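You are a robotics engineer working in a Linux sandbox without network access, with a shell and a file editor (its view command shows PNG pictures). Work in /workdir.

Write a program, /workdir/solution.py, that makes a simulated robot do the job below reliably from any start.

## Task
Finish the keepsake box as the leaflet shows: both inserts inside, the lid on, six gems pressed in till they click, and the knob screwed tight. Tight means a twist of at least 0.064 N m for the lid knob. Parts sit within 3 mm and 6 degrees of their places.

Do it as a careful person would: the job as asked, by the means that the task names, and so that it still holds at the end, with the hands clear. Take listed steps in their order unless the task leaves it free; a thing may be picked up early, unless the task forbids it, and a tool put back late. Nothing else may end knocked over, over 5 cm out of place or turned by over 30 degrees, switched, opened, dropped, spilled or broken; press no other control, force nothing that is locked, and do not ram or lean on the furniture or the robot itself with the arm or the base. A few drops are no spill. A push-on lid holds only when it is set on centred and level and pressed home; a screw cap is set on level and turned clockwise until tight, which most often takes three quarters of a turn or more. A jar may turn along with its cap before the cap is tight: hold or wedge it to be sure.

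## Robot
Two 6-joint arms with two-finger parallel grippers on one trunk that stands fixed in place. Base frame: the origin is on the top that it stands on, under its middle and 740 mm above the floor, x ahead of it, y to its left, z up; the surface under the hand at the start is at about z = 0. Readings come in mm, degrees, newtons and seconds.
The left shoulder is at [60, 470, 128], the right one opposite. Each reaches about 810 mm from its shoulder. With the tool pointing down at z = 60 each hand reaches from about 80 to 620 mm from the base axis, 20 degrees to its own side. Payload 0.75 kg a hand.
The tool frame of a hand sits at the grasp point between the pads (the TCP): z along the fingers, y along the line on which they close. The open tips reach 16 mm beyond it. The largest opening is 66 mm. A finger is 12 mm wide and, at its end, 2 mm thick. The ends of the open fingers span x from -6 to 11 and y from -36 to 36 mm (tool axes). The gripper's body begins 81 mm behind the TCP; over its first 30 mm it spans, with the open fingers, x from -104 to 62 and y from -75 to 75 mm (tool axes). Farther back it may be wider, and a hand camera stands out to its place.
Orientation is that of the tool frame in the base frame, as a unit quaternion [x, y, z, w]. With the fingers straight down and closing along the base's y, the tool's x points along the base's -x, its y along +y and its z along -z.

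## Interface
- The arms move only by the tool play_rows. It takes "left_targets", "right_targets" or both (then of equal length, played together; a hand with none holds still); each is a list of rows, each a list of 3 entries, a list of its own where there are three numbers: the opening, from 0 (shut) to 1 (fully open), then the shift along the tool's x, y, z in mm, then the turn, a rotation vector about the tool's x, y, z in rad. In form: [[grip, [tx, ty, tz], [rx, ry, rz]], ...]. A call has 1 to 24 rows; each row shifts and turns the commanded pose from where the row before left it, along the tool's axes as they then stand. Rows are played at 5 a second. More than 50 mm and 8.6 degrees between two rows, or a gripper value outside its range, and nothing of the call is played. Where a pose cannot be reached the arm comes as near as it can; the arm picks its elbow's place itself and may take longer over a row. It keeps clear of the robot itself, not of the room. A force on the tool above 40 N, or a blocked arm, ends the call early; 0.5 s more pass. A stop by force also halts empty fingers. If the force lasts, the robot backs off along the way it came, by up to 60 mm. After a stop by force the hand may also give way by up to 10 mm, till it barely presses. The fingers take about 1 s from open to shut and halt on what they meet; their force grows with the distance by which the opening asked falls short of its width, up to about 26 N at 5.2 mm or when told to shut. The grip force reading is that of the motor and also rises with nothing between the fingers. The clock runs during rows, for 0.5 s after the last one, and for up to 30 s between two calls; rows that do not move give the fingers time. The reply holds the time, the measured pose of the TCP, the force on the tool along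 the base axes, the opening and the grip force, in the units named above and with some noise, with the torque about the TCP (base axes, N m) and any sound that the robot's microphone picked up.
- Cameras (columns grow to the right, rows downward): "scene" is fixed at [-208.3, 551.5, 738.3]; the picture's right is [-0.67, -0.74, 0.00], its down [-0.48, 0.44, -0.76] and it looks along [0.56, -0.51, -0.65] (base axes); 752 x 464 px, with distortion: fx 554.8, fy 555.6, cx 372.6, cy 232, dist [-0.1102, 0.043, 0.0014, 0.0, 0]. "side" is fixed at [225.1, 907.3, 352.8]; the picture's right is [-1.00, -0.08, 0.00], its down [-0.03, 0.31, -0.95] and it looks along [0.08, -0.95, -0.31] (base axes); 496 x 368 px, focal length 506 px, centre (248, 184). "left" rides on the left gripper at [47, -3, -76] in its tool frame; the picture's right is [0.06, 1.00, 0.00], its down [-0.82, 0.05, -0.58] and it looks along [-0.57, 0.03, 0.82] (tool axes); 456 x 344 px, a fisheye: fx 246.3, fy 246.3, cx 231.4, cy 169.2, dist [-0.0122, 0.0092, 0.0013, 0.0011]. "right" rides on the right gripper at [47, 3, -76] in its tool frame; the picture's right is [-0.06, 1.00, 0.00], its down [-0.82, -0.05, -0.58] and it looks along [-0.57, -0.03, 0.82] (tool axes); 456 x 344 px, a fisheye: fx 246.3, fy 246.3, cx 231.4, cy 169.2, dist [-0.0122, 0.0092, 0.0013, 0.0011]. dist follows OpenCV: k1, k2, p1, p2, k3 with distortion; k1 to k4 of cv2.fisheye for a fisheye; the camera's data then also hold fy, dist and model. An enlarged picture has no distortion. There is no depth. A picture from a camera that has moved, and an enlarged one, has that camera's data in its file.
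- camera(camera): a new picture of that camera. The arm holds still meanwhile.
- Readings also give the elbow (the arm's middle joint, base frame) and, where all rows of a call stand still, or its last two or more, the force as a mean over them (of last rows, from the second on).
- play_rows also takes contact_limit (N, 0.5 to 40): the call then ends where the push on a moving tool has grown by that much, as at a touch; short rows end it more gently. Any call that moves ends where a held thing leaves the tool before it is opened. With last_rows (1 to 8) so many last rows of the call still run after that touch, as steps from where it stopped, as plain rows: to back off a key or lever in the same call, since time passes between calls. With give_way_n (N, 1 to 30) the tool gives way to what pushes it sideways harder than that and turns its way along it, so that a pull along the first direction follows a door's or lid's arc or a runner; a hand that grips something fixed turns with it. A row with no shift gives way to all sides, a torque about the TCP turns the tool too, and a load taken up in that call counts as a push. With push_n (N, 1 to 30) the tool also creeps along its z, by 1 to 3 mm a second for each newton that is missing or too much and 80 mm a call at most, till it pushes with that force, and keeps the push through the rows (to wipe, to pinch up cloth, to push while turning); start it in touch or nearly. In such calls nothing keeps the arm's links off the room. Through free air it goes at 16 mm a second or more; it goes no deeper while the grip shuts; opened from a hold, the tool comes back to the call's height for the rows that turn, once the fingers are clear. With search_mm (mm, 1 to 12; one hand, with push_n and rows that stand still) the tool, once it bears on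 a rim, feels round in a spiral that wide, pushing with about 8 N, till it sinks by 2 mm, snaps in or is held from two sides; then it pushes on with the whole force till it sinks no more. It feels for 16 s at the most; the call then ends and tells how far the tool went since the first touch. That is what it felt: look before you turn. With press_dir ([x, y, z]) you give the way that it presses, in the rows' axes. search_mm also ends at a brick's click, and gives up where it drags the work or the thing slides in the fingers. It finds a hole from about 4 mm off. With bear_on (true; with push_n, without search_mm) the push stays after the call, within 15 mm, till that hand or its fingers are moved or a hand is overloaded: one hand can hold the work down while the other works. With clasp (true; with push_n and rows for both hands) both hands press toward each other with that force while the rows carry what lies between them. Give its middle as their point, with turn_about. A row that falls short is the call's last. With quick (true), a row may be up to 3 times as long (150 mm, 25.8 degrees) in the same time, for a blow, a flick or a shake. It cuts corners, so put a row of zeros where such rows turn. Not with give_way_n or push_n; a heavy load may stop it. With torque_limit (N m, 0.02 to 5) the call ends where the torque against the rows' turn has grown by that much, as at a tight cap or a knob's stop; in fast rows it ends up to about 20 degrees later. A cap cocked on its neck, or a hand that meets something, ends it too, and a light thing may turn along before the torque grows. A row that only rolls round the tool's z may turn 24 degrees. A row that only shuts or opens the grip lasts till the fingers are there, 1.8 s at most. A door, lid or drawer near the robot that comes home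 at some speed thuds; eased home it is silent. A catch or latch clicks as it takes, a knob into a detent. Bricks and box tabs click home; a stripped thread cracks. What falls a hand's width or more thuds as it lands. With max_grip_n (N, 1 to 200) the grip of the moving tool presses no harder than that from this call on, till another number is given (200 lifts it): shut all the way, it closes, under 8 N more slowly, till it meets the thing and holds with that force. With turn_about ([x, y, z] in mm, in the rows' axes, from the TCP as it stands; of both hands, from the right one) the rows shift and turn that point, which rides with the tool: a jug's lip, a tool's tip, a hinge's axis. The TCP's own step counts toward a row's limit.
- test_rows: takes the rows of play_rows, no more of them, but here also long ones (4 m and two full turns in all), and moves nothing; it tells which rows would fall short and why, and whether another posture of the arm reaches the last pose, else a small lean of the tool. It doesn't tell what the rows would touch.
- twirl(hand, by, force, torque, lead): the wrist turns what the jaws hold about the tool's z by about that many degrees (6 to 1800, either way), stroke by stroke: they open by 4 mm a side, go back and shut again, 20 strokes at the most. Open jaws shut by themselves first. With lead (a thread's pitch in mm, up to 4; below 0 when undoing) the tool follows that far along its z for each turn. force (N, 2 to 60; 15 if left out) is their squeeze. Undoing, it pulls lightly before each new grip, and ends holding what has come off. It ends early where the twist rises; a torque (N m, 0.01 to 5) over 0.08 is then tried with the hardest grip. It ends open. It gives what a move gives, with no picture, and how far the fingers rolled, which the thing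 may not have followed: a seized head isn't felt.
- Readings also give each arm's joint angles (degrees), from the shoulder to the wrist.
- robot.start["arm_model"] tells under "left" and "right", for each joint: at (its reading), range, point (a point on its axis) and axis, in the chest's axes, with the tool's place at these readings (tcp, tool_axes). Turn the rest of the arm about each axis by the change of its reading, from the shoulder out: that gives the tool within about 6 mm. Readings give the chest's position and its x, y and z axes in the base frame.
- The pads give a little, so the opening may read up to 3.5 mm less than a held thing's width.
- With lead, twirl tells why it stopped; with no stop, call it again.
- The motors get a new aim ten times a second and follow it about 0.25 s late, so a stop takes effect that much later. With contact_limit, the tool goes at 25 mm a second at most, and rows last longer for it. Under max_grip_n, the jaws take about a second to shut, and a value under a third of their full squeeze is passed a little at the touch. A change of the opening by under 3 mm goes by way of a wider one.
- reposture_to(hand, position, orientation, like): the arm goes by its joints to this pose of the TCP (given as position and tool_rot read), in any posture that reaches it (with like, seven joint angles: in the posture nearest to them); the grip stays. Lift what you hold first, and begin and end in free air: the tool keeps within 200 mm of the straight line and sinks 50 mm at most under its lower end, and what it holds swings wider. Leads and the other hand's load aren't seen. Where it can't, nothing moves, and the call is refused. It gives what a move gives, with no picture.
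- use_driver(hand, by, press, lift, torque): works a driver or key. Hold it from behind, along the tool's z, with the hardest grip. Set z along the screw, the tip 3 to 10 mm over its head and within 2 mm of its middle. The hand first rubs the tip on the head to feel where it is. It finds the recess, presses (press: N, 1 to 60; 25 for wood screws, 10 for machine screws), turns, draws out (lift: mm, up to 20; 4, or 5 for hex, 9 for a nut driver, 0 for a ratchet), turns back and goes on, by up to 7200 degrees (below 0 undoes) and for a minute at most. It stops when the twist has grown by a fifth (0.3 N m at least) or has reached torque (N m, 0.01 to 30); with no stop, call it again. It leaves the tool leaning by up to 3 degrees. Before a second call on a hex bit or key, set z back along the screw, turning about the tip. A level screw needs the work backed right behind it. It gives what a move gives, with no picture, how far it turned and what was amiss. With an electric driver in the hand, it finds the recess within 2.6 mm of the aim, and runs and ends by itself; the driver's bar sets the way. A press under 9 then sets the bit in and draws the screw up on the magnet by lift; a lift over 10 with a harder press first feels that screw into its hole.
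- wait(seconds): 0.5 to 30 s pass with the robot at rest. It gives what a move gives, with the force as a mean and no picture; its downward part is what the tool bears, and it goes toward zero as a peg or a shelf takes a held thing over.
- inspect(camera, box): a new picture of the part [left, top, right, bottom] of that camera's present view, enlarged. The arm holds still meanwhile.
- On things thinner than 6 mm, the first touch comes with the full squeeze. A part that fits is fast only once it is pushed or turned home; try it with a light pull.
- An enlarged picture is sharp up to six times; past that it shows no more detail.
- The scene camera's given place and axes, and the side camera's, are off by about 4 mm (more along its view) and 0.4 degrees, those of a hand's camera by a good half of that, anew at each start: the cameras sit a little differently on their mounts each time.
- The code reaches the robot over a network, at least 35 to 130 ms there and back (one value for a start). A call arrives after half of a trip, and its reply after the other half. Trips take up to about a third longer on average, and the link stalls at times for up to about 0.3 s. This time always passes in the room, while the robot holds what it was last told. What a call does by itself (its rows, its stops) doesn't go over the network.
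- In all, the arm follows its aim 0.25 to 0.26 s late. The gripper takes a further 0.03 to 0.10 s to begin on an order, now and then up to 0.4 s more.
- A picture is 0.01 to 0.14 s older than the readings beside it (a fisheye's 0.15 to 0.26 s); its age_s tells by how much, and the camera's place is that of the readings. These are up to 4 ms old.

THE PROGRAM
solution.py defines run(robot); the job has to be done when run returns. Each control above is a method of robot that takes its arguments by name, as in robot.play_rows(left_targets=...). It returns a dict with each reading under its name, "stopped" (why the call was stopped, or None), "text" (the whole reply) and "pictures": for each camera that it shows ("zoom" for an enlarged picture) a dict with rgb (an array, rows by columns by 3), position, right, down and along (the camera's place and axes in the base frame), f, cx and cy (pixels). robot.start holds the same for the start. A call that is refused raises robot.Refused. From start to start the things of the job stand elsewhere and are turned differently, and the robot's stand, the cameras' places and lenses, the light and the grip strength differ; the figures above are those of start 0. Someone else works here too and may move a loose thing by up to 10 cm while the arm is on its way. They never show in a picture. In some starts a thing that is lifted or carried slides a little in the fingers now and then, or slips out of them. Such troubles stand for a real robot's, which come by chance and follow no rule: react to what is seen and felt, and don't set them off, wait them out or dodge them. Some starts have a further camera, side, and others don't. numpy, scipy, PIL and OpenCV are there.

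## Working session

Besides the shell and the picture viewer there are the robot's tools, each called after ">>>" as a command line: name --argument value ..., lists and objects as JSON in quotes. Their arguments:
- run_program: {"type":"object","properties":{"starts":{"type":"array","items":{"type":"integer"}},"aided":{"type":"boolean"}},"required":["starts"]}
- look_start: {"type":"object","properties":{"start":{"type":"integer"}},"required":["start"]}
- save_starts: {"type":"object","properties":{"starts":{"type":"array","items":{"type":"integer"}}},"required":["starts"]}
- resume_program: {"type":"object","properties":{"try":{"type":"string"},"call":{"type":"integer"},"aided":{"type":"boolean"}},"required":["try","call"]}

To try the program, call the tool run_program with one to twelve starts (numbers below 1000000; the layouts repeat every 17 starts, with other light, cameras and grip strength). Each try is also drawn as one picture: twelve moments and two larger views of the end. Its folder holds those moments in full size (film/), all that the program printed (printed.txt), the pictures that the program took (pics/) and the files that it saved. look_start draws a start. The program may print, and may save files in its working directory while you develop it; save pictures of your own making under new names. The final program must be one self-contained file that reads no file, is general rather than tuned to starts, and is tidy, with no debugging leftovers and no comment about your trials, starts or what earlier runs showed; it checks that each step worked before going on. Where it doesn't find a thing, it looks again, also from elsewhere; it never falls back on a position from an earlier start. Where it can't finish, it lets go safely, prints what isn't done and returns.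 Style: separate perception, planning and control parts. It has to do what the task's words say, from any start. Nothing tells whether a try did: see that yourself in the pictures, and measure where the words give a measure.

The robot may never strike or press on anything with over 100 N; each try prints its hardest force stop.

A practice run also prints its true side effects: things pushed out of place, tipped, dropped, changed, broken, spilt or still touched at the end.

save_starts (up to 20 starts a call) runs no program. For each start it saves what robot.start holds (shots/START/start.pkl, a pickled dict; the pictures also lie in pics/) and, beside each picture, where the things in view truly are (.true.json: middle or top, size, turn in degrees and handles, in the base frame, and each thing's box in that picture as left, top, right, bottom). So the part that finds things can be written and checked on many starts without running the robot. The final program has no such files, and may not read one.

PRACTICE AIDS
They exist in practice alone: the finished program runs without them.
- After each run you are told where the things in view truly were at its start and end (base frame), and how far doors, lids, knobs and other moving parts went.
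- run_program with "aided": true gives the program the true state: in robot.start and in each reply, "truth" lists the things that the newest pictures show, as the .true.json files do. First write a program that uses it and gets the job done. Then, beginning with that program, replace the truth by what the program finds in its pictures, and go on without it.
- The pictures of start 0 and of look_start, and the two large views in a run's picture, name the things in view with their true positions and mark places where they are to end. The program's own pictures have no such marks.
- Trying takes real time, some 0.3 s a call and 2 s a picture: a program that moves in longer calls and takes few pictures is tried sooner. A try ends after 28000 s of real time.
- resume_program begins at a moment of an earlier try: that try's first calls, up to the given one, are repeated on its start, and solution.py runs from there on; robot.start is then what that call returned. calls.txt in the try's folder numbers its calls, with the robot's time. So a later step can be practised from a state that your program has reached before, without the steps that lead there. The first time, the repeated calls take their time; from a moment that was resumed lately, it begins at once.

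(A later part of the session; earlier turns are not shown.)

```bash
cd /workdir; cat src/m_arm.py src/k_plan.py
```

```text
# ======================================================================================
# Control: one arm
# ======================================================================================

class Load:
    """A part in a hand. hold: the tool's pose in the part's frame; origin: where the tool picked it up."""

    def __init__(self, part, grasp, hold, origin, width):
        self.part, self.grasp, self.hold, self.origin, self.width = part, grasp, hold, origin, width


class Arm:
    """Moves one arm by joint angles. The motors' model makes the rows; the calibrated one places the tool."""

    SHAKE = np.array([0.4, 0.6, -0.6, 0.35, 0.35, 0.5])
    FRICTION = np.array([0.25, 0.6, 0.45, 0.2, 0.2, 0.2])
    SHOULDER, ROLL = np.eye(6)[1], np.eye(6)[5]
    SHOULDER_LAG = 0.0016  # degrees for each mm of reach
    ROLL_FRICTION = 0.12  # N m
    YIELD = np.array([0, 0.216, 0.252, 0, 0, 0])  # degrees for each newton on a lever of 1 m

    def __init__(self, robot, side):
        self.robot, self.side = robot, side
        self.motors, self.model = Kinematics(robot.start, side), Kinematics(robot.start, side)
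        self.lens = View(robot.start["pictures"][side])
        self.load, self.parked, self.settled, self.clicks = None, False, False, 0
        self.barred, self.twists = [], [self.ROLL_FRICTION] * 7
        self.read(robot.start)
        self.aim, self.opening = self.q.copy(), FULL_OPENING

    def read(self, reply):
        side = self.side
        angles = self.motors.from_readings(reply[side + "_joint angles"])
        tool = pose(Rotation.from_quat(reply[side + "_tool_rot"]).as_matrix(), reply[side + "_position"])
        solved = self.motors.solve(tool, near=angles)
        self.q = solved if solved is not None and np.abs(solved - angles).max() < 1 else angles
        self.width, self.push = reply[side + "_grip_width"], reply[side + "_wrist_force"][2]
        self.twist = -np.dot(reply[side + "_moment"], tool[:3, 2])

    def call(self, control, **arguments):
        """Uses one of the robot's controls. Counts the gems that are heard to click home, less those that pop out."""
        try:
            reply = control(**arguments)
        except self.robot.Refused as refusal:
            raise Setback(f"a call was refused ({refusal})") from refusal
        heard = str(reply.get("heard"))
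        self.clicks += heard.count("snap") + heard.count("click") - heard.count("pop")
        note("REPLY", self.side, reply.get("heard"), reply.get("stopped"), [l for l in reply["text"].split("\n") if "reach" in l or "leant" in l]) if reply.get("heard") or reply.get("stopped") or "out of reach" in reply["text"] or "leant" in reply["text"] else None
        return reply

    @property
    def tool(self):
        return self.model.tool(self.q)

    def play(self, path, **options):
        """Goes through a list of joint angles; tells whether it was stopped.

        A goal that proves out of reach, or blocked, is barred from later plans. A load that is lost is a setback.
        """
        poses = [self.motors.tool(q) for q in [self.aim, *path]]
        steps = [inverse(before) @ after for before, after in zip(poses, poses[1:])]
        rows = [[self.opening / FULL_OPENING, step[:3, 3].tolist(), difference(step, np.eye(4))[3:].tolist()]
                for step in steps]
        self.settled = False
        for first in range(0, len(rows), 24):
            reply = self.call(self.robot.play_rows, **{self.side + "_targets": rows[first:first + 24]}, **options)
            self.read(reply)
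            short = "out of reach" in reply["text"] or "leant on" in reply["text"]
            self.barred += [path[-1]] * short
            stopped = short or bool(reply["stopped"])
            self.aim = self.q.copy() if stopped else np.array(path[:first + 24][-1])
            self.check_load(gone="left the tool" in str(reply["stopped"]))
            if stopped:
                return True
        return False

    def check_load(self, gone):
        """Keeps the load's pose up to date. One that has slipped but is still pinched stays a load, to be put down."""
        load = self.load
        if load:
            load.part.place = self.tool @ inverse(load.hold)
            if gone or self.width < load.width - 4:
                load.width, self.load = self.width, None if gone or self.width < 3 else load
                raise Setback(f"the {load.part.kind.name} slipped {'in' if self.load else 'out of'} the fingers")

    def joints(self, tool):
        q = self.model.solve(tool)
        if q is None or self.model.room(q) < 0:
            raise Setback("a pose is out of reach")
        return q

    def move(self, *tools, pace=30.0):
        """Goes straight through these poses and comes to rest."""
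        path = [self.aim]
        for tool in tools:
            path += self.model.line(path[-1], self.joints(tool), pace)
        if self.play(path[1:] + path[-1:] * 2):
            raise Setback("the hand was stopped on its way")

    def rise(self, height, pace=15.0):
        self.move(raised(self.model, self.model.tool(self.aim), self.tool[2, 3] + height), pace=pace)

    def settle(self, q):
        """Comes to these joint angles more closely than friction allows, by a shaking that dies away."""
        path = self.model.line(self.aim, q) if np.abs(q - self.aim).max() > 1.5 else []
        if self.play(path + [q + self.SHAKE * size * (-1) ** n for n, size in enumerate(np.linspace(3, 0, 11))] + [q, q]):
            raise Setback("the hand was stopped on its way")
        self.aim, self.settled = self.q.copy(), True

    def poise(self, tool, height, tolerance):
        """Settles so that turning the shoulder alone takes the tool down, by about this height, to the pose."""
        q = self.joints(tool)
        goal = q + self.SHOULDER * height / self.model.jacobian(q, tool[:3, 3])[2, 1]
        for attempt in range(7):
            if self.settled and self.miss(tool) < tolerance * (1 + attempt / 7):
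                break
            if attempt > 1:
                self.aim += (goal - self.q) * (attempt - 1) / attempt
            self.settle(goal)
        note("poised", attempt, self.miss(tool), d6(self.model.tool(self.landing(tool)), tool)[3:])

    def landing(self, tool):
        """The joint angles at which the shoulder alone brings the TCP to the height of the pose."""
        q = self.q.copy()
        for _ in range(3):
            here = self.model.tool(q)[:3, 3]
            q[1] += (tool[2, 3] - here[2]) / self.model.jacobian(q, here)[2, 1]
        return q

    def miss(self, tool):
        """By how much the hand would miss the pose if it were lowered from here; 3 degrees count as 1 mm."""
        error = difference(self.model.tool(self.landing(tool)), tool)
        return max(np.linalg.norm(error[:3]), np.degrees(np.linalg.norm(error[3:])) / 3)

    def lower(self, tool, free=False):
        """Turns the shoulder till the TCP is as low as the pose; returns the height left.

        Friction holds the other joints meanwhile. After a settling, the first part of the way takes up the lag.
        It ends early at a gem's click, or where the hand stays behind: on a free way, only if it is also pushed back.
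        """
        clicks = self.clicks
        for _ in range(6 if free else 4):
            height, change = (self.tool - tool)[2, 3], (self.landing(tool) - self.q)[1]
            if height < 0.7 or self.clicks != clicks:
                break
            lagging = self.settled
            if lagging:
                change = 0.55 * change + self.SHOULDER_LAG * np.linalg.norm(tool[:2, 3] - self.model.shoulder[:2])
            stopped = self.glide(self.SHOULDER * change, 3 + int(height / 8))
            behind = not lagging and (self.tool - tool)[2, 3] > 0.6 * height
            if stopped or behind and (self.push > 11 if free else height > 3):
                break
        return (self.tool - tool)[2, 3]

    def glide(self, change, rows, **options):
        """Changes the joints' aims evenly, and rests."""
        return self.play([self.aim + change * min(row / rows, 1) for row in range(1, rows + 3)], **options)

    def slide(self, tool):
        """Moves by a few mm to a pose, or against what is in the way; each joint is led by what its friction takes."""
        goal = self.joints(tool)
        self.glide(goal + self.FRICTION * np.tanh((goal - self.q) / 0.2) - self.aim, 5)
        note("slid", d6(self.tool, tool))
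        for _ in range(3):
            if np.linalg.norm((self.tool - tool)[:2, 3]) > 1.5:
                self.glide(0.8 * (goal - self.q), 3)
                note("slid", d6(self.tool, tool))

    def bearing(self, newtons):
        """By how much the joints' aims must lie beyond a thing to press straight down on it with this force."""
        return self.YIELD * newtons * -np.degrees(self.model.jacobian(self.q, self.tool[:3, 3])[2]) / 1000

    def press(self, forces, enough=lambda: False):
        """Presses straight down with each force in turn, till it is enough, and eases off again."""
        start, bearing = self.aim.copy(), self.bearing(1.0)
        for newtons in forces:
            if enough():
                break
            if self.glide(start + bearing * newtons - self.aim, 3):
                return
            note("pressed", newtons, self.tool[:3, 3])
        if not np.array_equal(start, self.aim):
            self.glide(start - self.aim, 3)

    def draw(self, way, newtons):
        """Bears down and moves sideways."""
        bearing, change = self.bearing(newtons), self.joints(shift(*way) @ self.tool) - self.q
        if not (self.glide(bearing, 3) or self.glide(change, 10)):
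            self.glide(-bearing, 3)

    def screw(self, end, newtons, twist):
        """Bears down and rolls the wrist clockwise to an angle, never back.

        It ends early, and says so, once the twist has three times running been about so much above its usual value.
        """
        bearing, tight = self.bearing(newtons), False
        self.glide(bearing, 3)
        while self.aim[5] < end - 1 and not tight:
            rising = self.twists[-1] - np.median(self.twists) > 0.6 * twist
            if self.glide(self.ROLL * min(8 if rising else 27, end - self.aim[5]), 3):
                raise Setback("the hand was stopped while turning")
            note("roll", self.q[5], self.twist, self.width, False)
            self.twists.append(self.twist)
            excess = self.twists[-3:] - np.median(self.twists)
            tight = excess.min() > 0.6 * twist and excess.mean() > twist
        self.glide(-bearing, 3)
        return tight

    def feel_in(self, newtons):
        """Presses down and feels round in a spiral till the load sinks into place."""
        self.play([self.aim] * 10, push_n=newtons, search_mm=5, press_dir=(-self.tool[2, :3]).tolist())
        self.aim = self.q.copy()

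    def grip(self, opening, **options):
        self.load, self.opening = None, float(np.clip(opening, 0, FULL_OPENING))
        self.play([self.aim] * 3, **options)

    def look(self, points=None):
        """A picture from the hand: all of it, or enlarged to these points and 20 mm round them."""
        if points is None:
            reply = self.call(self.robot.camera, camera=self.side)
        else:
            self.lens.camera = self.tool @ self.model.mount
            pixels, pad = self.lens.pixels(points), 20 * self.lens.scale(np.mean(points, axis=0))
            low = np.clip(pixels.min(axis=0) - pad, 0, self.lens.size - 40)
            box = np.r_[low, np.clip(pixels.max(axis=0) + pad, low + 40, self.lens.size)]
            reply = self.call(self.robot.inspect, camera=self.side, box=box.astype(int).tolist())
        return HandView(reply["pictures"][self.side if points is None else "zoom"], self.model, self.q, self.width)


# ======================================================================================
# Planning: what goes where, by which hand and grasp, and from where to look
# ======================================================================================

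FULL_OPENING = 66.0
LONGEST_SPAN, EASY_REACH, SHOULDER_ROOM = 599.0, 560.0, 112.0
LEANS = (0, 12, -12, 24, -24)
FINGERTIPS_DOWN = turn("y", 180) @ inverse(TIPS)


class Step:
    """A part and its seat on the work. The two meet at the entry height above that; held, it goes in by depth."""

    def __init__(self, label, name, seat, entry, depth):
        self.label, self.kind, self.seat, self.entry, self.depth = label, KINDS[name], seat, entry, depth
        self.gem = name.endswith("gem")


STEPS = [Step("the ring insert", "ring insert", shift(-51, 0, 5), 35.0, 13.0),
         Step("the earring insert", "earring insert", shift(51, 0, 5), 35.0, 14.0),
         Step("the lid", "lid", LID_SEAT, LID_PLUG, LID_PLUG),
         *[Step(f"the {side} {cut} gem", f"{cut} gem", shift(end * at, 0, LID_TOP) @ turn("z", 90), *[BEZEL_HEIGHT] * 2)
           for cut, at in BEZEL_AT.items() for side, end in (("left", -1), ("right", 1))],
         Step("the knob", "knob", shift(0, 0, LID_TOP), 9.0, 6.0)]


def hand_points():
    """Points on one shut finger, and on the gripper's body with its cameras, in the tool frame."""
    back = np.r_[0:30:4, 30:73:7]
    half, inner, outer = (np.interp(back, (0, 30, 72), row) for row in ((5.2, 15.2, 29), (0, 1.5, 4), (1.6, 11.4, 27)))
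    blade = np.vstack([np.c_[half * share, y, -back] for share in np.linspace(-1, 1, 5) for y in (inner, outer)])
    blocks = [((-30, 30), (-75, 75), (-111, -81)), ((30, 64), (-20, 20), (-111, -66)),
              ((-106, -30), (-30, 30), (-150, -92)), ((-50, 50), (-45, 45), (-230, -111))]
    grids = [np.meshgrid(*[np.linspace(a, b, 2 + (b - a) // 22) for a, b in ranges]) for ranges in blocks]
    return apply(TIPS, blade), np.vstack([np.stack(grid, -1).reshape(-1, 3) for grid in grids])


BLADE, BODY = hand_points()


def blades(tool, openings):
    return apply(tool, np.vstack([(BLADE + [0, gap / 2, 0]) * [1, side, 1] for gap in openings for side in (-1, 1)]))


def clearance(points, screens):
    """How far the points stay from the nearest of these solids, roughly, up to 50 mm."""
    least = 50.0
    for solid, place in screens:
        local = apply(inverse(place), points)
        near = (local > solid.vertices.min(axis=0) - abs(least)) & (local < solid.vertices.max(axis=0) + abs(least))
        if near.all(axis=1).any():
            least = min(least, (local[near.all(axis=1)] @ solid.planes[:, :3].T + solid.planes[:, 3]).max(axis=1).min())
    return least


def hand_room(tool, openings, screens):
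    """Clearance of the hand, at each of these openings, from the solids, and of its body from the board."""
    body = apply(tool, BODY)
    return min(clearance(blades(tool, openings), screens), clearance(body, screens) - 5, body[:, 2].min() - BOARD_TOP - 3)


def strain(arm, tool):
    """How awkward a pose is for an arm, or None if it can't work there."""
    model = arm.model
    q, span = model.solve(tool), np.linalg.norm(model.wrist(tool))
< truncated lines 298-317 >
... kind, yaw, lean, gap=7.0, higher=0.0, along=0.0):
        self.yaw, self.lean = yaw, lean
        self.width = np.ptp(kind.shape.vertices @ turn("z", yaw)[:3, 1])
        self.opening = min(self.width + 2 * gap, FULL_OPENING)
        deeper = kind.beyond or np.interp(abs(lean), (0, 24, 40, 50), (0, -0.5, -0.5, 2))
        tips = shift(0, 0, TIPS[2, 3]) if kind.name == "knob" else TIPS
        self.hold = (shift(along, 0, kind.pinch + higher) @ turn("z", yaw) @ turn("y", 180 + lean)
                     @ shift(0, 0, deeper) @ inverse(tips))

    def room(self, tool, screens):
        """Clearance of the hand at the pose, and on its way down to it."""
        return min(hand_room(shift(0, 0, rise) @ tool, (self.width, self.opening), screens) for rise in (0, 20))


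class Transfer:
    """One carry: an arm takes a part with a grasp and sets it at a place, which may be its seat."""

    def __init__(self, cost, arm, grasp, place, final):
        self.cost, self.arm, self.grasp, self.place, self.final = cost, arm, grasp, place, final


def takes(arms, part, ways, scene, screens):
    """The grasps, given as (yaw, lean), with which a part can be picked up, as (cost, arm, grasp), cheapest first."""
    found, manners = [], [(7.0, 0.0, 0.0), (4.0, 0.0, 0.0), (4.0, 2.5, 0.0)]
    if not part.kind.small and scene.over_work(part.place):
        manners += [(4.0, 2.5, -34.0), (4.0, 2.5, 34.0)]
    for yaw, lean in ways:
        for gap, higher, along in manners:
            grasp = Grasp(part.kind, yaw, lean, gap, higher, along)
            tool = part.place @ grasp.hold
            slant = np.degrees(np.arccos(np.clip(-tool[2, 2], -1, 1)))
            efforts = [(strain(arm, tool), arm) for arm in arms if slant < 50]
            efforts = [(effort, arm) for effort, arm in efforts if effort is not None]
            if efforts and clearance(blades(tool, (grasp.opening,)), scene.ground()) > 0:
                room = grasp.room(tool, screens)
                cost = slant / 8 + max(10 - room, 0) / 2 + (7 - gap + higher) * 0.6 + abs(along) / 10 + grasp.width / 5
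                found += [(cost + effort, arm, grasp) for effort, arm in efforts if room > 1]
                if room > 6:
                    break
    return sorted(found, key=lambda take: take[0])


def plan_fitting(arms, part, step, scene, screens):
    """The best carry straight to the part's seat, or None."""
    kind, plans = part.kind, []
    if tilt_of(part.place) > (8 if kind.small else 25) or not kind.small and scene.over_work(part.place):
        return None
    ways = [(yaw, lean) for yaw in range(0, 360, kind.period) for lean in ((0,) if kind.small else LEANS)]
    if kind.small:
        arms = fitters(arms, scene.work.place @ step.seat)
    for cost, arm, grasp in takes(arms, part, ways, scene, screens)[:8]:
        for spin in kind.turns():
            place = scene.work.place @ step.seat @ spin
            tool = place @ grasp.hold
            effort = strain(arm, tool)
            if effort is not None:
                room = hand_room(tool, (grasp.width, grasp.width + 5), [scene.leaflet.screen] + scene.fitted_screens())
                blind = 0 if kind.small else -(inverse(scene.work.place) @ tool)[0, 0] * step.seat[0, 3] / 40
                if room > 1:
                    plans.append(Transfer(cost + effort + blind + max(8 - room, 0) / 2, arm, grasp, place, True))
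    return min(plans, key=lambda plan: plan.cost, default=None)


def plan_touch(arms, place, hold, screens, roll=None):
    """The handiest arm and tool pose for a hold that is free to turn about a place's z; roll: the wrist's angle."""
    found = []
    for arm in arms:
        for heading in range(0, 360, 10):
            tool = place @ turn("z", heading) @ hold
            effort = strain(arm, tool)
            if effort is not None and hand_room(tool, (0,), screens) > 1:
                q = arm.model.solve(tool)
                off = np.abs(q - arm.q).sum() / 300 if roll is None else abs(q[5] - roll) / 10
                found.append((effort + off + 2 * arm.parked, arm, tool))
    if not found:
        raise Setback("no hand gets at the part")
    return min(found, key=lambda way: way[0])[1:]


def stance(kind, yaw, lean):
    """How a part so grasped can be set down, as (roll about the closing line, degrees left to its weight), or None."""
    for roll in (0, 90, -90, 180, -180):
        short = min(max(lean + roll, -42), 36) - (lean + roll)
        if abs(short) <= 15 and (roll % 180 == 0 or kind.period != 180 or yaw % 180):
            return roll, short
    return None


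def free_spots(arms, part, seat, scene, screens):
    """Spots on the board with room round them, the handiest for going on to the seat first."""
    kind, spots = part.kind, []
    reach = BOARD_HALF - kind.size[1] / 2 - 18
    for x, y in np.mgrid[-reach[0]:reach[0]:20, -reach[1]:reach[1]:20].reshape(2, -1).T:
        spot = apply(scene.board.place, (x, y, 0))
        room = clearance(spot[None] + 6 * UP, screens) - kind.size[1] / 2
        efforts = [strain(arm, shift(*spot) @ turn("y", 180)) for arm in fitters(arms, seat) if room > 12]
        efforts = [effort for effort in efforts if effort is not None]
        if efforts:
            detour = sum(np.linalg.norm(spot[:2] - end[:2, 3]) for end in (part.place, seat))
            spots.append((min(efforts) + (50 - room) / 8 + detour / 150, spot))
    return sorted(spots, key=lambda spot: spot[0])


def stands(arm, kind, grasp, attitude, spot, screens):
    """The ways to set a held part down on a spot, as (cost, heading, place), the cheapest first."""
    found = []
    for heading in range(0, 360, 30):
        place = kind.laid(turn("z", heading) @ attitude, spot)
        effort = strain(arm, place @ grasp.hold)
        if effort is not None:
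            room = min(grasp.room(place @ grasp.hold, screens), clearance(kind.rim(place), screens))
            if room > 6:
                found.append((effort + (30 - min(room, 30)) / 10, heading, place))
    return sorted(found, key=lambda stand: stand[0])


def plan_stopover(arms, arm, kind, grasp, spots, step, scene, screens):
    """The best carry of a grasped part to one of the spots, from which it can be taken on, or None."""
    roll, short = stance(kind, grasp.yaw, grasp.lean)
    released, rested = (turn("y", angle) @ turn("z", -grasp.yaw) for angle in (roll + short, roll))
    tries = ((spot_cost + effort, spot, heading, place) for spot_cost, spot in spots
             for effort, heading, place in stands(arm, kind, grasp, released, spot, screens)[:4])
    for cost, spot, heading, place in islice(tries, 60):
        left = Thing(kind, kind.laid(turn("z", heading) @ rested, spot))
        ways = [(grasp.yaw + half, side * (abs(roll) - 39)) for half in (0, 180) for side in (-1, 1)]
        if takes(arms, left, ways, scene, screens) if roll else plan_fitting(arms, left, step, scene, screens):
            return Transfer(cost + abs(short) / 5, arm, grasp, place, False)
    return None


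def plan_shifting(arms, part, step, scene, screens):
    """The best carry to a spot from which the part can be fitted; a gem is turned toward upright on the way."""
    kind, plans = part.kind, []
    yaws = range(0, 360, min(kind.period, 90) if kind.small else 180)
    ways = [(yaw, lean) for yaw in yaws for lean in (range(-177, 180, 6) if kind.small else LEANS)]
    found = takes(arms, part, [way for way in ways if stance(kind, *way)], scene, screens)
    found = [(cost + abs(stance(kind, grasp.yaw, grasp.lean)[0]) / 6, arm, grasp) for cost, arm, grasp in found]
    spots = free_spots(arms, part, scene.work.place @ step.seat, scene, screens)
    for cost, arm, grasp in sorted(found, key=lambda take: take[0])[:30]:
        plan = plan_stopover(arms, arm, kind, grasp, spots, step, scene, screens) if len(plans) < 6 else None
        if plan:
            plan.cost += cost
            plans.append(plan)
    return min(plans, key=lambda plan: plan.cost, default=None)


def plan_drag(arms, part, scene, screens):
    """An arm, the pose of its shut fingertips on top of a part, and the shift that draws the part into the open.

    A large part that stands on its side is drawn toward its foot, so that it falls on that.
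    """
    kind, place = part.kind, part.place
    if scene.over_work(place):
        raise Setback(f"no hand can take the {kind.name} where it lies")
    ways = np.c_[ellipse(35, 35, 12), np.zeros(12)]
    if not kind.small and tilt_of(place) > 60:
        ways = [-35 * unit(place[:3, 2] * (1, 1, 0))]
    way = max(ways, key=lambda way: sum(clearance(kind.rim(place) + share * way, screens) for share in (0.4, 1)))
    top = part.middle + kind.radii(place[2:3, :3]) * UP + (kind.name == "lid") * BEZEL_AT["oval"] * place[:3, 0]
    return (*plan_touch(arms, shift(*top), FINGERTIPS_DOWN, screens), way)


def vantages(arms, thing, screens, lean, away, height, headings=range(0, 360, 15)):
    """Poses of an open hand that look at a thing from so far away and so high, as (cost, arm, tool), best first."""
    found = []
    for arm in arms:
        for heading in headings:
            attitude = turn("z", heading) @ turn("y", 180 + lean)
            eye = thing.middle + apply(turn("z", heading), (-away, 0, height))
            tool = shift(*(eye - apply(attitude, arm.model.mount[:3, 3]))) @ attitude
            cost = strain(arm, tool)
            room = hand_room(tool, (FULL_OPENING,), screens) if cost is not None else 0
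            if room > 8:
                for solid, place in screens:
                    sight = apply(inverse(place), eye), apply(inverse(place), thing.points + 2 * UP)
                    cost += 10 * solid.crossed(*sight).mean() + 2 * solid.crossed(*sight, 3, beyond=True).mean()
                cost += max(25 - room, 0) / 8 + np.abs(arm.model.solve(tool) - arm.q).sum() / 300 + 3 * arm.parked
                found.append((cost, arm, tool))
    return sorted(found, key=lambda vantage: vantage[0])


def top_vantage(arms, thing, screens):
    """The best pose for a look from above; far things are seen at more of a slant."""
    height = 125 + thing.kind.size[0] / 2
    for lean, away in ((0, 0.3), (-15, 0.6), (-30, 1.0)):
        for _, arm, tool in vantages(arms, thing, screens, lean, away * height, height)[:1]:
            return arm, tool
    raise Setback(f"no hand gets a look at the {thing.kind.name}")


def seat_vantages(arms, thing, work, screens):
    """Poses for two looks at a part on the work: from above and at a slant, both across the work."""
    size = 0.75 if thing.kind.small else 1.0
    across = [yaw_of(work.place) + side + extra for side in (-90, 90) for extra in range(-45, 46, 15)]
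    for lean, away, height in ((0, 20, 170), (-25, 150, 140)):
        for _, arm, tool in vantages(arms, thing, screens, lean, away * size, height * size, across)[:1]:
            yield arm, tool


def side_vantage(arms, thing, screens, earlier):
    """The best pose for a low look from a new side, or None: broadside to an oval, and askew to a square."""
    fresh = [heading for heading in range(0, 360, 15) if all(
        apply(turn("z", heading), (1, 0, 0)) @ unit(thing.middle - view.eye) < 0.8 for view in earlier)]
    period, yaw = thing.kind.period, np.degrees(np.arctan2(*thing.place[1::-1, 0]))
    low, high = {180: (53, 90), 90: (17, 36)}.get(period, (0, 90))
    for headings in [heading for heading in fresh if low <= abs(wrapped(heading - yaw, period)) <= high], fresh:
        for cost, arm, tool in vantages(arms, thing, screens, -45, 220, 65, headings)[:1]:
            if cost < 9 or headings is fresh:
                return arm, tool
    return None


def raised(model, tool, height):
    """The pose raised to a height, drawn in toward the shoulder as far as the reach calls for."""
    tool = shift(0, 0, max(height - tool[2, 3], 0)) @ tool
    wrist = model.wrist(tool)
    excess = np.hypot(*wrist[:2]) - np.sqrt(max((LONGEST_SPAN + 1) ** 2 - wrist[2] ** 2, 1))
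    return shift(*(-max(excess, 0) * unit(wrist[:2])), 0) @ tool


def above(arm, tool, rise):
    return raised(arm.model, tool, tool[2, 3] + rise)


def route(arm, goal, screens):
    """The poses on the way to the goal: up, across as low as is safe, and down."""
    model, here = arm.model, arm.model.tool(arm.aim)
    if np.linalg.norm((goal - here)[:2, 3]) < 20 and np.abs(arm.joints(goal) - arm.aim)[3:].max() < 15:
        return [goal]
    carried = apply(inverse(arm.load.hold), arm.load.part.kind.hull.vertices) if arm.load else np.zeros((1, 3))
    routes = [(-np.inf, [goal])]
    for height, ahead in [(88, 0)] * bool(arm.load) + [(115, 0), (145, 0), (180, 0), (220, 0), (160, 70)]:
        ends = [raised(model, shift(ahead * (end[0, 3] < 250), 0, 0) @ end, height) for end in (here, goal)]
        angles = [model.solve(end) for end in ends]
        if all(q is not None and model.room(q) > 2 for q in angles):
            tools = [model.tool(q) for q in model.line(*angles)]
            room = min(min(hand_room(tool, (FULL_OPENING,), screens), clearance(apply(tool, carried), screens)) for tool in tools)
            vias = [via for via, end in zip(ends, (here, goal)) if np.linalg.norm((via - end)[:3, 3]) > 5]
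            routes.append((room - height / 50 - ahead / 10, vias + [goal]))
            if room > 15:
                break
    note("route", height, max(r[0] for r in routes)) if height > 115 else None
    return max(routes, key=lambda route: route[0])[1]


def survey_poses(side, round_):
    """Poses from which one hand sees its half of the table; each round looks from somewhere else."""
    mirror = 1 if side == "left" else -1
    back, out, twist = ((0, 0, 0), (25, 50, 30), (40, -30, -30))[round_ % 3]
    return [shift(x - back, mirror * (y + out), z) @ turn("z", mirror * (yaw + twist)) @ turn("y", 180 + lean)
            for x, y, z, yaw, lean in ((340, 130, 220, -90, 0), (450, 250, 250, 0, 0), (320, 240, 290, 0, 0),
                                       (190 + back, 240, 290, 0, 8), (300, 260, 240, 90, 0))]


def park_pose(side):
    return shift(230, 400 if side == "left" else -400, 220) @ turn("y", 180)


def box_vantage(arm, goal, work):
    """A pose over the goal, and turned like it, from which an open hand best sees both ends of the box."""
    lens = arm.lens
    ends = [apply(work.place, [(side * x, y, BOX.height) for x in (97, 105, 113) for y in range(-28, 29, 4)])
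            for side in (-1, 1)]

    def worth(tool):
        lens.camera = tool @ arm.model.mount
        seen = [sum(map(lens.scale, end[lens.sees(end, fingers(tool, FULL_OPENING))])) for end in ends]
        detour = np.linalg.norm((tool - goal)[:3, 3])
        return np.sqrt(seen).sum() ** 2 / (detour + 300) * (strain(arm, tool) is not None)

    offsets = np.outer(sorted(range(-135, 136, 15), key=abs), work.place[:3, 0])
    return max((above(arm, shift(*offset) @ goal, 70) for offset in offsets), key=worth)
```

```bash
cd /workdir; cat src/h_scene.py; cat dev.py
```

```text
# ======================================================================================
# Perception: what is where, and how a loose part lies
# ======================================================================================

STOCK = {"lid": 1, "ring insert": 1, "earring insert": 1, "oval gem": 2, "square gem": 2, "round gem": 2, "knob": 1,
         "spare yellow gem": 1, "spare red gem": 1}
LID_SEAT = shift(0, 0, BOX.height - LID_PLUG)
ROBOT_BODY = [(stack((ellipse(radius, radius, 8), 0), (ellipse(radius, radius, 8), height)), shift(x, y, 0))
              for radius, height, x, y in ((115, 25, 60, 470), (70, 170, 60, 470), (115, 25, 60, -470),
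                                           (70, 170, 60, -470), (55, 80, 0, 0), (40, 600, 0, 0))]
# Walls may stand at the edges of the table, which lie so far from the middle of the board
WALLS = [block(x, y, (0, 900)) for x, y in (((365, 450), (-790, 790)), ((-500, 450), (-790, -700)), ((-500, 450), (700, 790)))]
# Points in the box's long walls, in a seated insert's frame, which only an insert that stands proud covers
BARE_WALL = np.array([(x, y, 29.0) for x in range(-45, 46, 3) for y in (-26.5, 26.5)])
FAR_LOOK, NEAR_LOOK = [4, 4, 2, 0.5, 0.5, 1], [1.5, 1.5, 1.5, 0.5, 0.5, 0.5]
GROUND = block((-900, 900), (-900, 900), (-50, 0)), np.eye(4)


class Setback(Exception):
    """A step didn't work out; things are looked for anew and it is tried again."""


def sighted(kind, views, guess, screens):
    """The best fit of a large thing that lies level, in the few views that show it best."""
    rim, middle = kind.rim(guess @ shift(0, 0, kind.high[2] - 5)), apply(guess, kind.middle)
    views = sorted(views, key=lambda view: -view.sees(rim, screens).mean() ** 2 * view.scale(middle))[:4]
    fits = [fit_outline([view], kind.shape, guess, [7, 7, 1, 0.2, 0.2, 3], screens) for view in views]
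    return max(fits, key=lambda fit: fit.support + fit.weakest)


def tie(views, thing, spread, screens):
    """Puts a thing where the first view shows it and makes all cameras agree with that; tells whether all show it."""
    fits = [fit_long([view], thing.shape, thing.place, spread, screens) for view in views]
    note("tie", np.array([fit.support for fit in fits]), *[d6(fit.place, thing.place)[:3] for fit in fits])
    if min((fit.support for fit in fits), default=0) < thing.kind.least:
        return False
    thing.place = fits[0].place
    for view, fit in zip(views, fits):
        view.camera = thing.place @ inverse(fit.place) @ view.camera
    return True


class Relief:
    """The heights, round a spot, of all that a part may come to rest on: level things given as (tops, pose)."""

    CELL = 0.5

    def __init__(self, things, spot, radius):
        self.corner, count = spot[:2] - radius, int(2 * radius / self.CELL)
        self.heights = np.zeros((count, count), np.float32)
        for tops, place in things:
            for corners, top in tops:
                cells = (apply(place, np.c_[corners, np.zeros(len(corners))])[:, :2] - self.corner) / self.CELL
                outline = cv2.convexHull(np.rint(8 * cells[:, ::-1]).astype(np.int32))
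                cv2.fillConvexPoly(self.heights, outline, float(place[2, 3] + top), shift=3)

    def rest(self, kind, attitude, spot):
        """The pose, leaning out of the attitude as need be, in which a part's middle is lowest over a spot."""
        lean = np.zeros(2)
        for step in np.radians([9, 3, 1, 0.33]):
            leans = lean + step * np.mgrid[-3:4, -3:4].reshape(2, -1).T
            turns = Rotation.from_rotvec(np.c_[leans, np.zeros(len(leans))]).as_matrix() @ attitude[:3, :3]
            points = kind.skin @ turns.transpose(0, 2, 1)
            cells = np.rint((points[..., :2] + spot - self.corner) / self.CELL).astype(int)
            heights = (self.heights[cells[..., 0], cells[..., 1]] - points[..., 2]).max(axis=1)
            best = np.argmin(heights + np.linalg.norm(leans, axis=1))
            lean = leans[best]
        return pose(turns[best], np.r_[spot, heights[best]]) @ shift(*-kind.middle)


class Scene:
    """The board, the leaflet, the work (the box, or its lid once that is on) and the loose things."""

    def __init__(self):
        self.board = self.leaflet = self.work = None
        self.fitted, self.loose, self.awkward = [], [], []

    @property
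    def closed(self):
        return self.work is not None and self.work.kind.name == "lid"

    def work_screens(self):
        box = [(KINDS["box"].hull, self.work.place @ inverse(LID_SEAT))] if self.closed else []
        return [self.work.screen] + box + self.fitted_screens()

    def fitted_screens(self):
        return [(step.kind.hull, self.work.place @ step.seat) for step in self.fitted if step.kind.small]

    def screens(self, but=None):
        """All that a hand has to keep clear of."""
        if self.work is None:
            return ROBOT_BODY
        walls = [(wall, shift(*self.board.place[:2, 3], 0)) for wall in WALLS]
        things = [thing.screen for thing in [self.leaflet, *self.loose] if thing is not but]
        return ROBOT_BODY + walls + self.work_screens() + things

    def ground(self):
        return [GROUND, (BOARD_SLAB, self.board.place)]

    def level_work(self):
        """Drops what earlier looks made of the work's height and tilt; it stands on the board."""
        foot = BOARD_TOP + self.closed * LID_SEAT[2, 3]
        self.work.place = shift(*self.work.place[:2, 3], foot) @ turn("z", yaw_of(self.work.place))

    def add(self, step):
        seat = self.work.place @ step.seat
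        self.fitted.append(step)
        self.loose = [thing for thing in self.loose if np.linalg.norm((thing.place - seat)[:2, 3]) > 12]
        if step.kind.name == "lid":
            self.work = Thing(step.kind, seat)

    def rims(self):
        """What stands up from the work, and may hide some of a part that is in it or on it."""
        solids = [bezel.solids[0] for bezel in LID.fittings] if self.closed else BOX.walls
        return [(solid, self.work.place) for solid in solids] + self.fitted_screens()

    def over_work(self, place):
        return (np.abs(apply(inverse(self.work.place), place[:3, 3])[:2]) < self.work.kind.high[:2] + 3).all()

    def seated(self, step, views):
        """Whether the views show a part in its seat, rather than absent or caught on the rim."""
        work, kind = self.work, step.kind
        if kind.name == "lid":
            return self.lid_seated(views)
        cover = [(kind.hull, work.place @ step.seat)] * kind.small + self.fitted_screens()
        if not tie(views, work, FAR_LOOK, cover):
            raise Setback(f"the {work.kind.name} isn't where it was")
        seat, rims = work.place @ step.seat, self.rims()
        body = kind.middle + kind.size * np.mgrid[-3:4, -3:4, 1:2].reshape(3, -1).T / 12
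        if coloured(views, kind.hue, apply(seat, body)) < 0.4:
            return False
        caught = [place for place in self.lies(kind, pose(seat[:3, :3]), seat[:3, 3])
                  if kind.small and place[2, 3] > seat[2, 3] + step.entry / 4 and tilt_of(place) < 30]
        supports = [fit_outline(views, kind.shape, place, [2, 2, 2, 2, 2, 1.5], rims).support for place in [seat] + caught]
        note("seated", kind.name, np.array(supports), coloured(views, kind.hue, apply(seat, BARE_WALL)))
        if kind.small:
            return supports[0] > max(0.5, max(supports) - 0.17)
        return supports[0] > kind.least_clear - 0.23 and coloured(views, kind.hue, apply(seat, BARE_WALL)) < 0.12

    def lid_seated(self, views):
        """Whether the views show the lid level, with the box right under it."""
        box = self.work
        lid = Thing(KINDS["lid"], box.place @ LID_SEAT)
        if not tie(views, lid, [4, 4, 3, 2, 2, 1], []):
            return False
        box.place = lid.place @ inverse(LID_SEAT)
        fit = fit_long(views, BOX, box.place, [2, 2, 3, 0.5, 0.5, 0.5], [(LID.solids[0], lid.place)])
        note("seated lid", fit.support, fit.count, d6(fit.place, box.place), tilt_of(lid.place))
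        return fit.support > 0.45 and np.linalg.norm((fit.place - box.place)[:3, 3]) < 2.3 and tilt_of(lid.place) < 4.5

    def take_in(self, views):
        """Finds everything in a survey's views. The first survey also calibrates the arms."""
        first = self.work is None
        if first:
            self.board = Thing(KINDS["board"], self.likeliest(Chart(views), "board", BOARD_TOP))
            for millimetres, degrees in ((20, 3), (10, 2)):
                calibrate_joints(views, [self.board], millimetres, degrees)
        chart = Chart(views, self.board)
        self.leaflet = Thing(KINDS["leaflet"], self.likeliest(chart, "leaflet", 0, np.arange(-126, -53, 2)))
        chart.ignore([self.leaflet.screen])
        self.find_work(chart)
        if first:
            for millimetres, degrees in ((6, 1.5), (3, 1)):
                calibrate_joints(views, [self.board, self.work], millimetres, degrees)
        self.find_loose(chart)

    @staticmethod
    def likeliest(chart, name, foot, yaws=None):
        found = chart.search(KINDS[name], foot, 1, yaws)
        if not found or found[0][0] < 0.15:
            raise Setback(f"the {name} isn't in sight")
        return found[0][1]

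    def find_work(self, chart):
        """Finds the box, or its lid; a box that a loose lid hides is taken to be under that."""
        top = BOARD_TOP + LID_SEAT[2, 3]
        kind, foot = (KINDS["lid"], top) if self.closed else (KINDS["box"], BOARD_TOP)
        guesses = [place for _, place in chart.search(kind, foot, 3)]
        if self.work:
            self.level_work()
            guesses.append(self.work.place)
            lids = [] if self.closed else chart.search(KINDS["lid"], top, 1)
            if any(score > 0.3 and self.over_work(place) for score, place in lids):
                return
        fit = max((sighted(kind, chart.views, guess, self.fitted_screens()) for guess in guesses),
                  key=lambda fit: fit.support + fit.weakest, default=Fit(None))
        if fit.support < 0.4:
            raise Setback(f"the {kind.name} isn't in sight")
        note("work", fit.support, fit.weakest, fit.place[:3, 3], yaw_of(fit.place))
        before = -90 if self.work is None else yaw_of(self.work.place)
        yaw = before + wrapped(yaw_of(fit.place) - before, 180)
        self.work = Thing(kind, shift(*fit.place[:2, 3], foot) @ turn("z", yaw))

    def find_loose(self, chart):
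        """Finds the large things and then the small ones: on the table and, if that is their turn, on the work."""
        self.loose = []
        for small in (False, True):
            wanted = {KINDS[name]: count - sum(step.kind.name == name for step in self.fitted)
                      for name, count in STOCK.items() if KINDS[name].small == small}
            others, found = [self.leaflet.screen] + [thing.screen for thing in self.loose], []
            levels = [(BOARD_TOP / 2, self.work_screens())]
            levels += [(self.work.place[2, 3] + (LID_TOP if small else 28), self.fitted_screens())] * (small == self.closed)
            for foot, screens in levels:
                chart.ignore(others + screens)
                found += [(score, Thing(kind, place)) for kind, count in wanted.items() if count
                          for score, place in chart.search(kind, foot, count + 2)
                          if score > 0.3 and self.over_work(place) == (foot > BOARD_TOP)]
            for score, thing in sorted(found, key=lambda find: -find[0] / self.doubt(find[1])):
                if wanted[thing.kind] and all(np.linalg.norm((thing.middle - other.middle)[:2]) > 12 for other in self.loose):
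                    wanted[thing.kind] -= 1
                    self.loose.append(thing)
                    note("found", thing.kind.name, float(score), thing.place[:3, 3].round())

    def doubt(self, thing):
        """A find counts for less far from the board, and where earlier ones came to nothing."""
        beyond = np.abs(apply(inverse(self.board.place), thing.middle)[:2]) - BOARD_HALF
        return 1 + (max(beyond.max(), 0) / 150) ** 2 + self.mishaps(thing) / 2

    def mishaps(self, thing):
        """How often a part could not be made out, or taken, about where this one lies."""
        return sum(kind is thing.kind and np.linalg.norm((spot - thing.middle)[:2]) < 20 for kind, spot in self.awkward)

    def lies(self, kind, attitude, spot):
        """The different poses in which a part in about this attitude can rest on a spot or a few mm from it."""
        work, poses = self.work, []
        things = [([(BOARD_SLAB.vertices[:, :2], 0)], self.board.place), (work.shape.tops, work.place)]
        things += [(step.kind.shape.tops, work.place @ step.seat) for step in self.fitted if step.kind.small == self.closed]
        relief, levers = Relief(things, spot, np.linalg.norm(kind.size) / 2 + 8), [1, *[kind.size[0] / 2] * 3]
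        for offset in [(0, 0), *ellipse(3, 3, 8)]:
            place = relief.rest(kind, attitude, spot[:2] + offset)
            if all(np.linalg.norm(difference(place, other)[2:] * levers) > 2 for other in poses):
                poses.append(place)
        return poses

    def guesses(self, part, top):
        """For each way up that a part may lie, the pose that best fits a view from above."""
        kind = part.kind
        found = [place for score, place in Chart([top]).search(kind, part.place[2, 3], 3) if score > 0.25]
        rough = min(found, key=lambda place: np.linalg.norm(place[:2, 3] - part.middle[:2]), default=None)
        if rough is None or np.linalg.norm(rough[:2, 3] - part.middle[:2]) > 30:
            raise Setback(f"the {kind.name} isn't where it was")
        if not kind.small:
            return [self.large_guess(kind, top, rough)]
        yaws = [yaw_of(rough)] if kind.period == 180 else range(0, kind.period, 30)
        ways = [(0, yaws), (180, yaws), (90, [yaws[0], yaws[0] + 180] if kind.period == 180 else range(0, 360, 30))]
        attitudes = [[turn("z", yaw) @ turn("x", roll) for yaw in yaws] for roll, yaws in ways]
        bulge = 0.6 * (kind.pinch - kind.middle[2])
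        return [self.best_lie(kind, top, [place for attitude in group for place in
                                          self.lies(kind, attitude, rough[:3, 3] - bulge * attitude[:3, 2])])
                for group in attitudes]

    def large_guess(self, kind, top, rough):
        """The fit of a large part that rests on what is known or, if that is clearly better, lies propped or tipped."""
        rough = fit_long([top], kind.shape, rough, [7, 4, 5, 2, 2, 4], self.rims()).place
        level, spot = turn("z", yaw_of(rough)), np.r_[rough[:2, 3], BOARD_TOP]
        tilts = [turn("y", np.degrees(rise / kind.size[0])) @ turn("x", roll)
                 for roll in (0, -13, 13, -26, 26) for rise in (0, -16, 16) if roll or rise]
        tilts += [turn("x", roll) for roll in (-45, 45, -90, 90)]
        resting = self.best_lie(kind, top, self.lies(kind, level, rough[:3, 3]))
        propped = max((self.best_lie(kind, top, [kind.laid(level @ tilt, spot)]) for tilt in tilts),
                      key=lambda fit: fit.evidence)
        return propped if propped.evidence > resting.evidence + 0.12 * resting.count else resting

    def best_lie(self, kind, top, poses):
        """The best of the fits that begin at these poses. A small part keeps the height at which it rests."""
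        slack, rims = 2.1 + kind.size[0] / 50, self.rims()
        fits = [fit_outline([top], kind.shape, place, [slack, slack, 2, *[leeway(place)] * 2, 12], rims) for place in poses]
        fit, start = max(zip(fits, poses), key=lambda pair: pair[0].support)
        if kind.small:
            lower = (apply(fit.place, kind.middle) - apply(start, kind.middle))[2]
            fit.place = top.slid(fit.place, fit.place[2, 3] - lower)
        return fit


def leeway(place):
    """Degrees by which a part's tilt is in doubt: few if it lies flat on a face."""
    return 0.7 if abs(wrapped(tilt_of(place), 180)) < 1 else 4.0


def depth_leeway(kind):
    """Millimetres by which a picture may change a part's height. A small part's outline doesn't tell its distance."""
    return 0.03 if kind.small else 1.8


def side_support(kind, fit, view, screens):
    """How well a pose that was found from above also fits a view from the side."""
    doubt, shifts = leeway(fit.place), np.array([(0, 0), *ellipse(5, 5, 4)]) @ view.camera[:3, :2].T
    return best_fit([view], kind.shape, fit.place, shifts, [3, 3, 3, doubt, doubt, 3], screens).support
import glob,sys,pickle,json,os
for _f in sorted(glob.glob('/workdir/src/[a-y]_*.py')):
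    exec(compile(open(_f).read(),_f,'exec'),globals())
np.set_printoptions(precision=2,suppress=True,linewidth=170)
def start(s): return pickle.load(open(f'/workdir/shots/{s}/start.pkl','rb'))
def readpose(r,s): return pose(Rotation.from_quat(r[s+'_tool_rot']).as_matrix(),r[s+'_position'])
from mont import mont
def draw(view,shape,place,im=None,col=(0,255,0),screens=(),up=1):
    if im is None:
        im=np.ascontiguousarray(view.rgb[:,:,::-1].astype(np.uint8))
        if up!=1: im=cv2.resize(im,None,fx=up,fy=up,interpolation=cv2.INTER_CUBIC)
    eye=apply(inverse(place),view.eye)
    for pts,d,w in shape.contours(eye,5/view.scale(place[:3,3])/up):
        if not len(pts): continue
        P=apply(place,pts);keep=view.sees(P,screens)
        for u,v in (view.pixels(P)[keep]+0.5)*up-0.5:
            if 0<=u<im.shape[1]-1 and 0<=v<im.shape[0]-1: im[int(round(v)),int(round(u))]=col
    return im
S9=[23,25,26,28,30,31,33,18]
def log9(s): return pickle.load(open(f'/workdir/runs/009_start{s}/log.pkl','rb'))
def picof(e): return list(e['r']['pictures'].values())[0]

def handviews(s):
    st,L=log9(s);M={side:Kinematics(st,side) for side in('left','right')};V=[]
    for e in L:
        if e.get('pic'):
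            v=HandView(picof(e),M[e['side']],e['q'],e['last'][e['side']+'_grip_width']);v.tag=e['tag'];v.thing=e.get('thing');v.side=e['side'];V.append(v)
    return st,M,V,L[-1]['things']
def load(run):
    d=glob.glob(f'/workdir/runs/{run}*')[0];st,C=pickle.load(open(d+'/log.pkl','rb'))
    for n,kw,r in C:
        if isinstance(r,dict):
            for p in r['pictures'].values(): p['rgb']=cv2.imdecode(p['rgb'],1)
    return st,C
def pics(run,ns,cols=4,w=340,gamma=.8):
    st,C=load(run);ims=[]
    for n in ns:
        while not C[n-1][2]['pictures']: n+=1
        im=np.ascontiguousarray((255*(list(C[n-1][2]['pictures'].values())[0]['rgb'][:,:,::-1]/255.)**gamma).astype(np.uint8));cv2.putText(im,str(n),(4,20),0,.7,(0,255,0),2);ims.append(im)
    mont(ims,'/workdir/v/a.png',cols,w)
def extra(r): return [l for l in r['text'].split('\n') if not l.startswith(('left_','right_','chest','time','left joints','right joints'))]
def track(st,C):
    """yield (n, side, kw, r, commanded q, read q) by integrating the rows"""
    K={s:Kinematics(st,s) for s in('left','right')};T={s:readpose(st,s) for s in K}
    for i,(n,kw,r) in enumerate(C):
        for s in K:
            if s+'_targets' in kw and isinstance(r,dict):
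                for g,t,w in kw[s+'_targets']: T[s]=T[s]@pose(Rotation.from_rotvec(w).as_matrix(),t)
                q=K[s].solve(readpose(r,s),near=K[s].from_readings(r[s+'_joint angles']))
                if r['stopped'] or 'push_n' in kw or 'out of reach' in r['text']: T[s]=readpose(r,s)
                yield i+1,s,kw,r,K[s].solve(T[s],near=q),q
S16=[40,42,43,45,48,50]
def run16(s):
    st,C=load(f'016_start{s}');OUT,cal,truths,off=pickle.load(open(f'/workdir/runs/016_start{s}/out.pkl','rb'))
    M={side:Kinematics(st,side) for side in('left','right')}
    for k,m in M.items(): m.offsets,m.mount=cal[k]
    V=[]
    for tag,n,side,q,w,t in OUT:
        v=HandView(list(C[n-1][2]['pictures'].values())[0],M[side],q,w);v.tag=tag;v.t=t;v.side=side;V.append(v)
    return st,C,M,V,truths,off
def bgr(v,g=.8): return np.ascontiguousarray((255*(v.rgb[:,:,::-1]/255.)**g).astype(np.uint8))
VERB=[0]
def note(*a):
    if VERB[0]: print('   #',*[('%.2f'%x if isinstance(x,float) else x) for x in a])
def kname(n): return {'keepsake box':'box','keepsake box lid':'lid','lid knob':'knob','keepsake box project board':'board','keepsake box leaflet':'leaflet','yellow oval gem':'spare yellow gem','red square gem':'spare red gem'}.get(n,n)
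def d6(a,b): d=difference(a,b);d[3:]=np.degrees(d[3:]);return d
class Run:
    """logged run with per-look state: r.view(n), r.scene(n), r.truth(n), r.looks(by)"""
    def __init__(s,name):
        s.dir=sorted(glob.glob(f'/workdir/runs/{name}*'))[0];s.st,s.C=pickle.load(open(s.dir+'/log.pkl','rb'));s.S=pickle.load(open(s.dir+'/state.pkl','rb'));s.name=s.dir.split('/')[-1];s.M={}
    def looks(s,by): return [n for n,e in s.S.items() if e['by']==by]
    def view(s,n):
        e=s.S[n]
        if e['by']=='survey':
            later=[x for k,x in s.S.items() if k>n and x['side']==e['side'] and x['work']];c=later[0] if later else e
        else: c=e
        key=(e['side'],c['offsets'].tobytes())
        if key not in s.M: m=s.M[key]=Kinematics(s.st,e['side']);m.offsets,m.mount=c['offsets'],c['mount']
        p=list(s.C[n-1][2]['pictures'].values())[0]
        return HandView({**p,'rgb':cv2.imdecode(p['rgb'],1)},s.M[key],e['q'],e['width'])
    def scene(s,n):
        e=s.S[n];sc=Scene()
        if e['work']:
            sc.work=Thing(KINDS[e['work'][0]],e['work'][1].copy());sc.board=Thing(KINDS['board'],e['board']);sc.leaflet=Thing(KINDS['leaflet'],e['leaflet'])
        sc.fitted=[x for x in STEPS if x.label in e['fitted']];sc.loose=[Thing(KINDS[k],p.copy()) for k,p in e['loose']];return sc
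    def truth(s,n,name=None): return [t for t in s.C[n-1][2].get('truth',[]) if name is None or kname(t['name'])==name]
    def notes(s,a,b):
        for l in open(s.dir+'/notes.txt'):
            if a<=int(l.split()[0])<=b: print(' '.join(l.split())[:150])
    def show(s,ns,cols=4,w=340):
        ims=[]
        for n in ns:
            while n not in s.S: n+=1
            im=bgr(s.view(n));cv2.putText(im,str(n),(4,20),0,.7,(0,255,0),2);ims.append(im)
        mont(ims,'/workdir/v/a.png',cols,w)
def runs(prefix): return [Run(d.split('/')[-1]) for d in sorted(glob.glob(f'/workdir/runs/{prefix}*')) if os.path.exists(d+'/state.pkl')]
class FakeArm:
    def __init__(s,r,n,side):
        e=[x for k,x in r.S.items() if k<=n and x['side']==side][-1];s.side=side;s.model=Kinematics(r.st,side);s.model.offsets,s.model.mount=e['offsets'],e['mount'];s.q=s.aim=e['q'];s.parked=False;s.load=None;s.barred=[]
FakeArm.joints=Arm.joints
def arms_at(r,n): return [FakeArm(r,n,s) for s in('left','right')]
```

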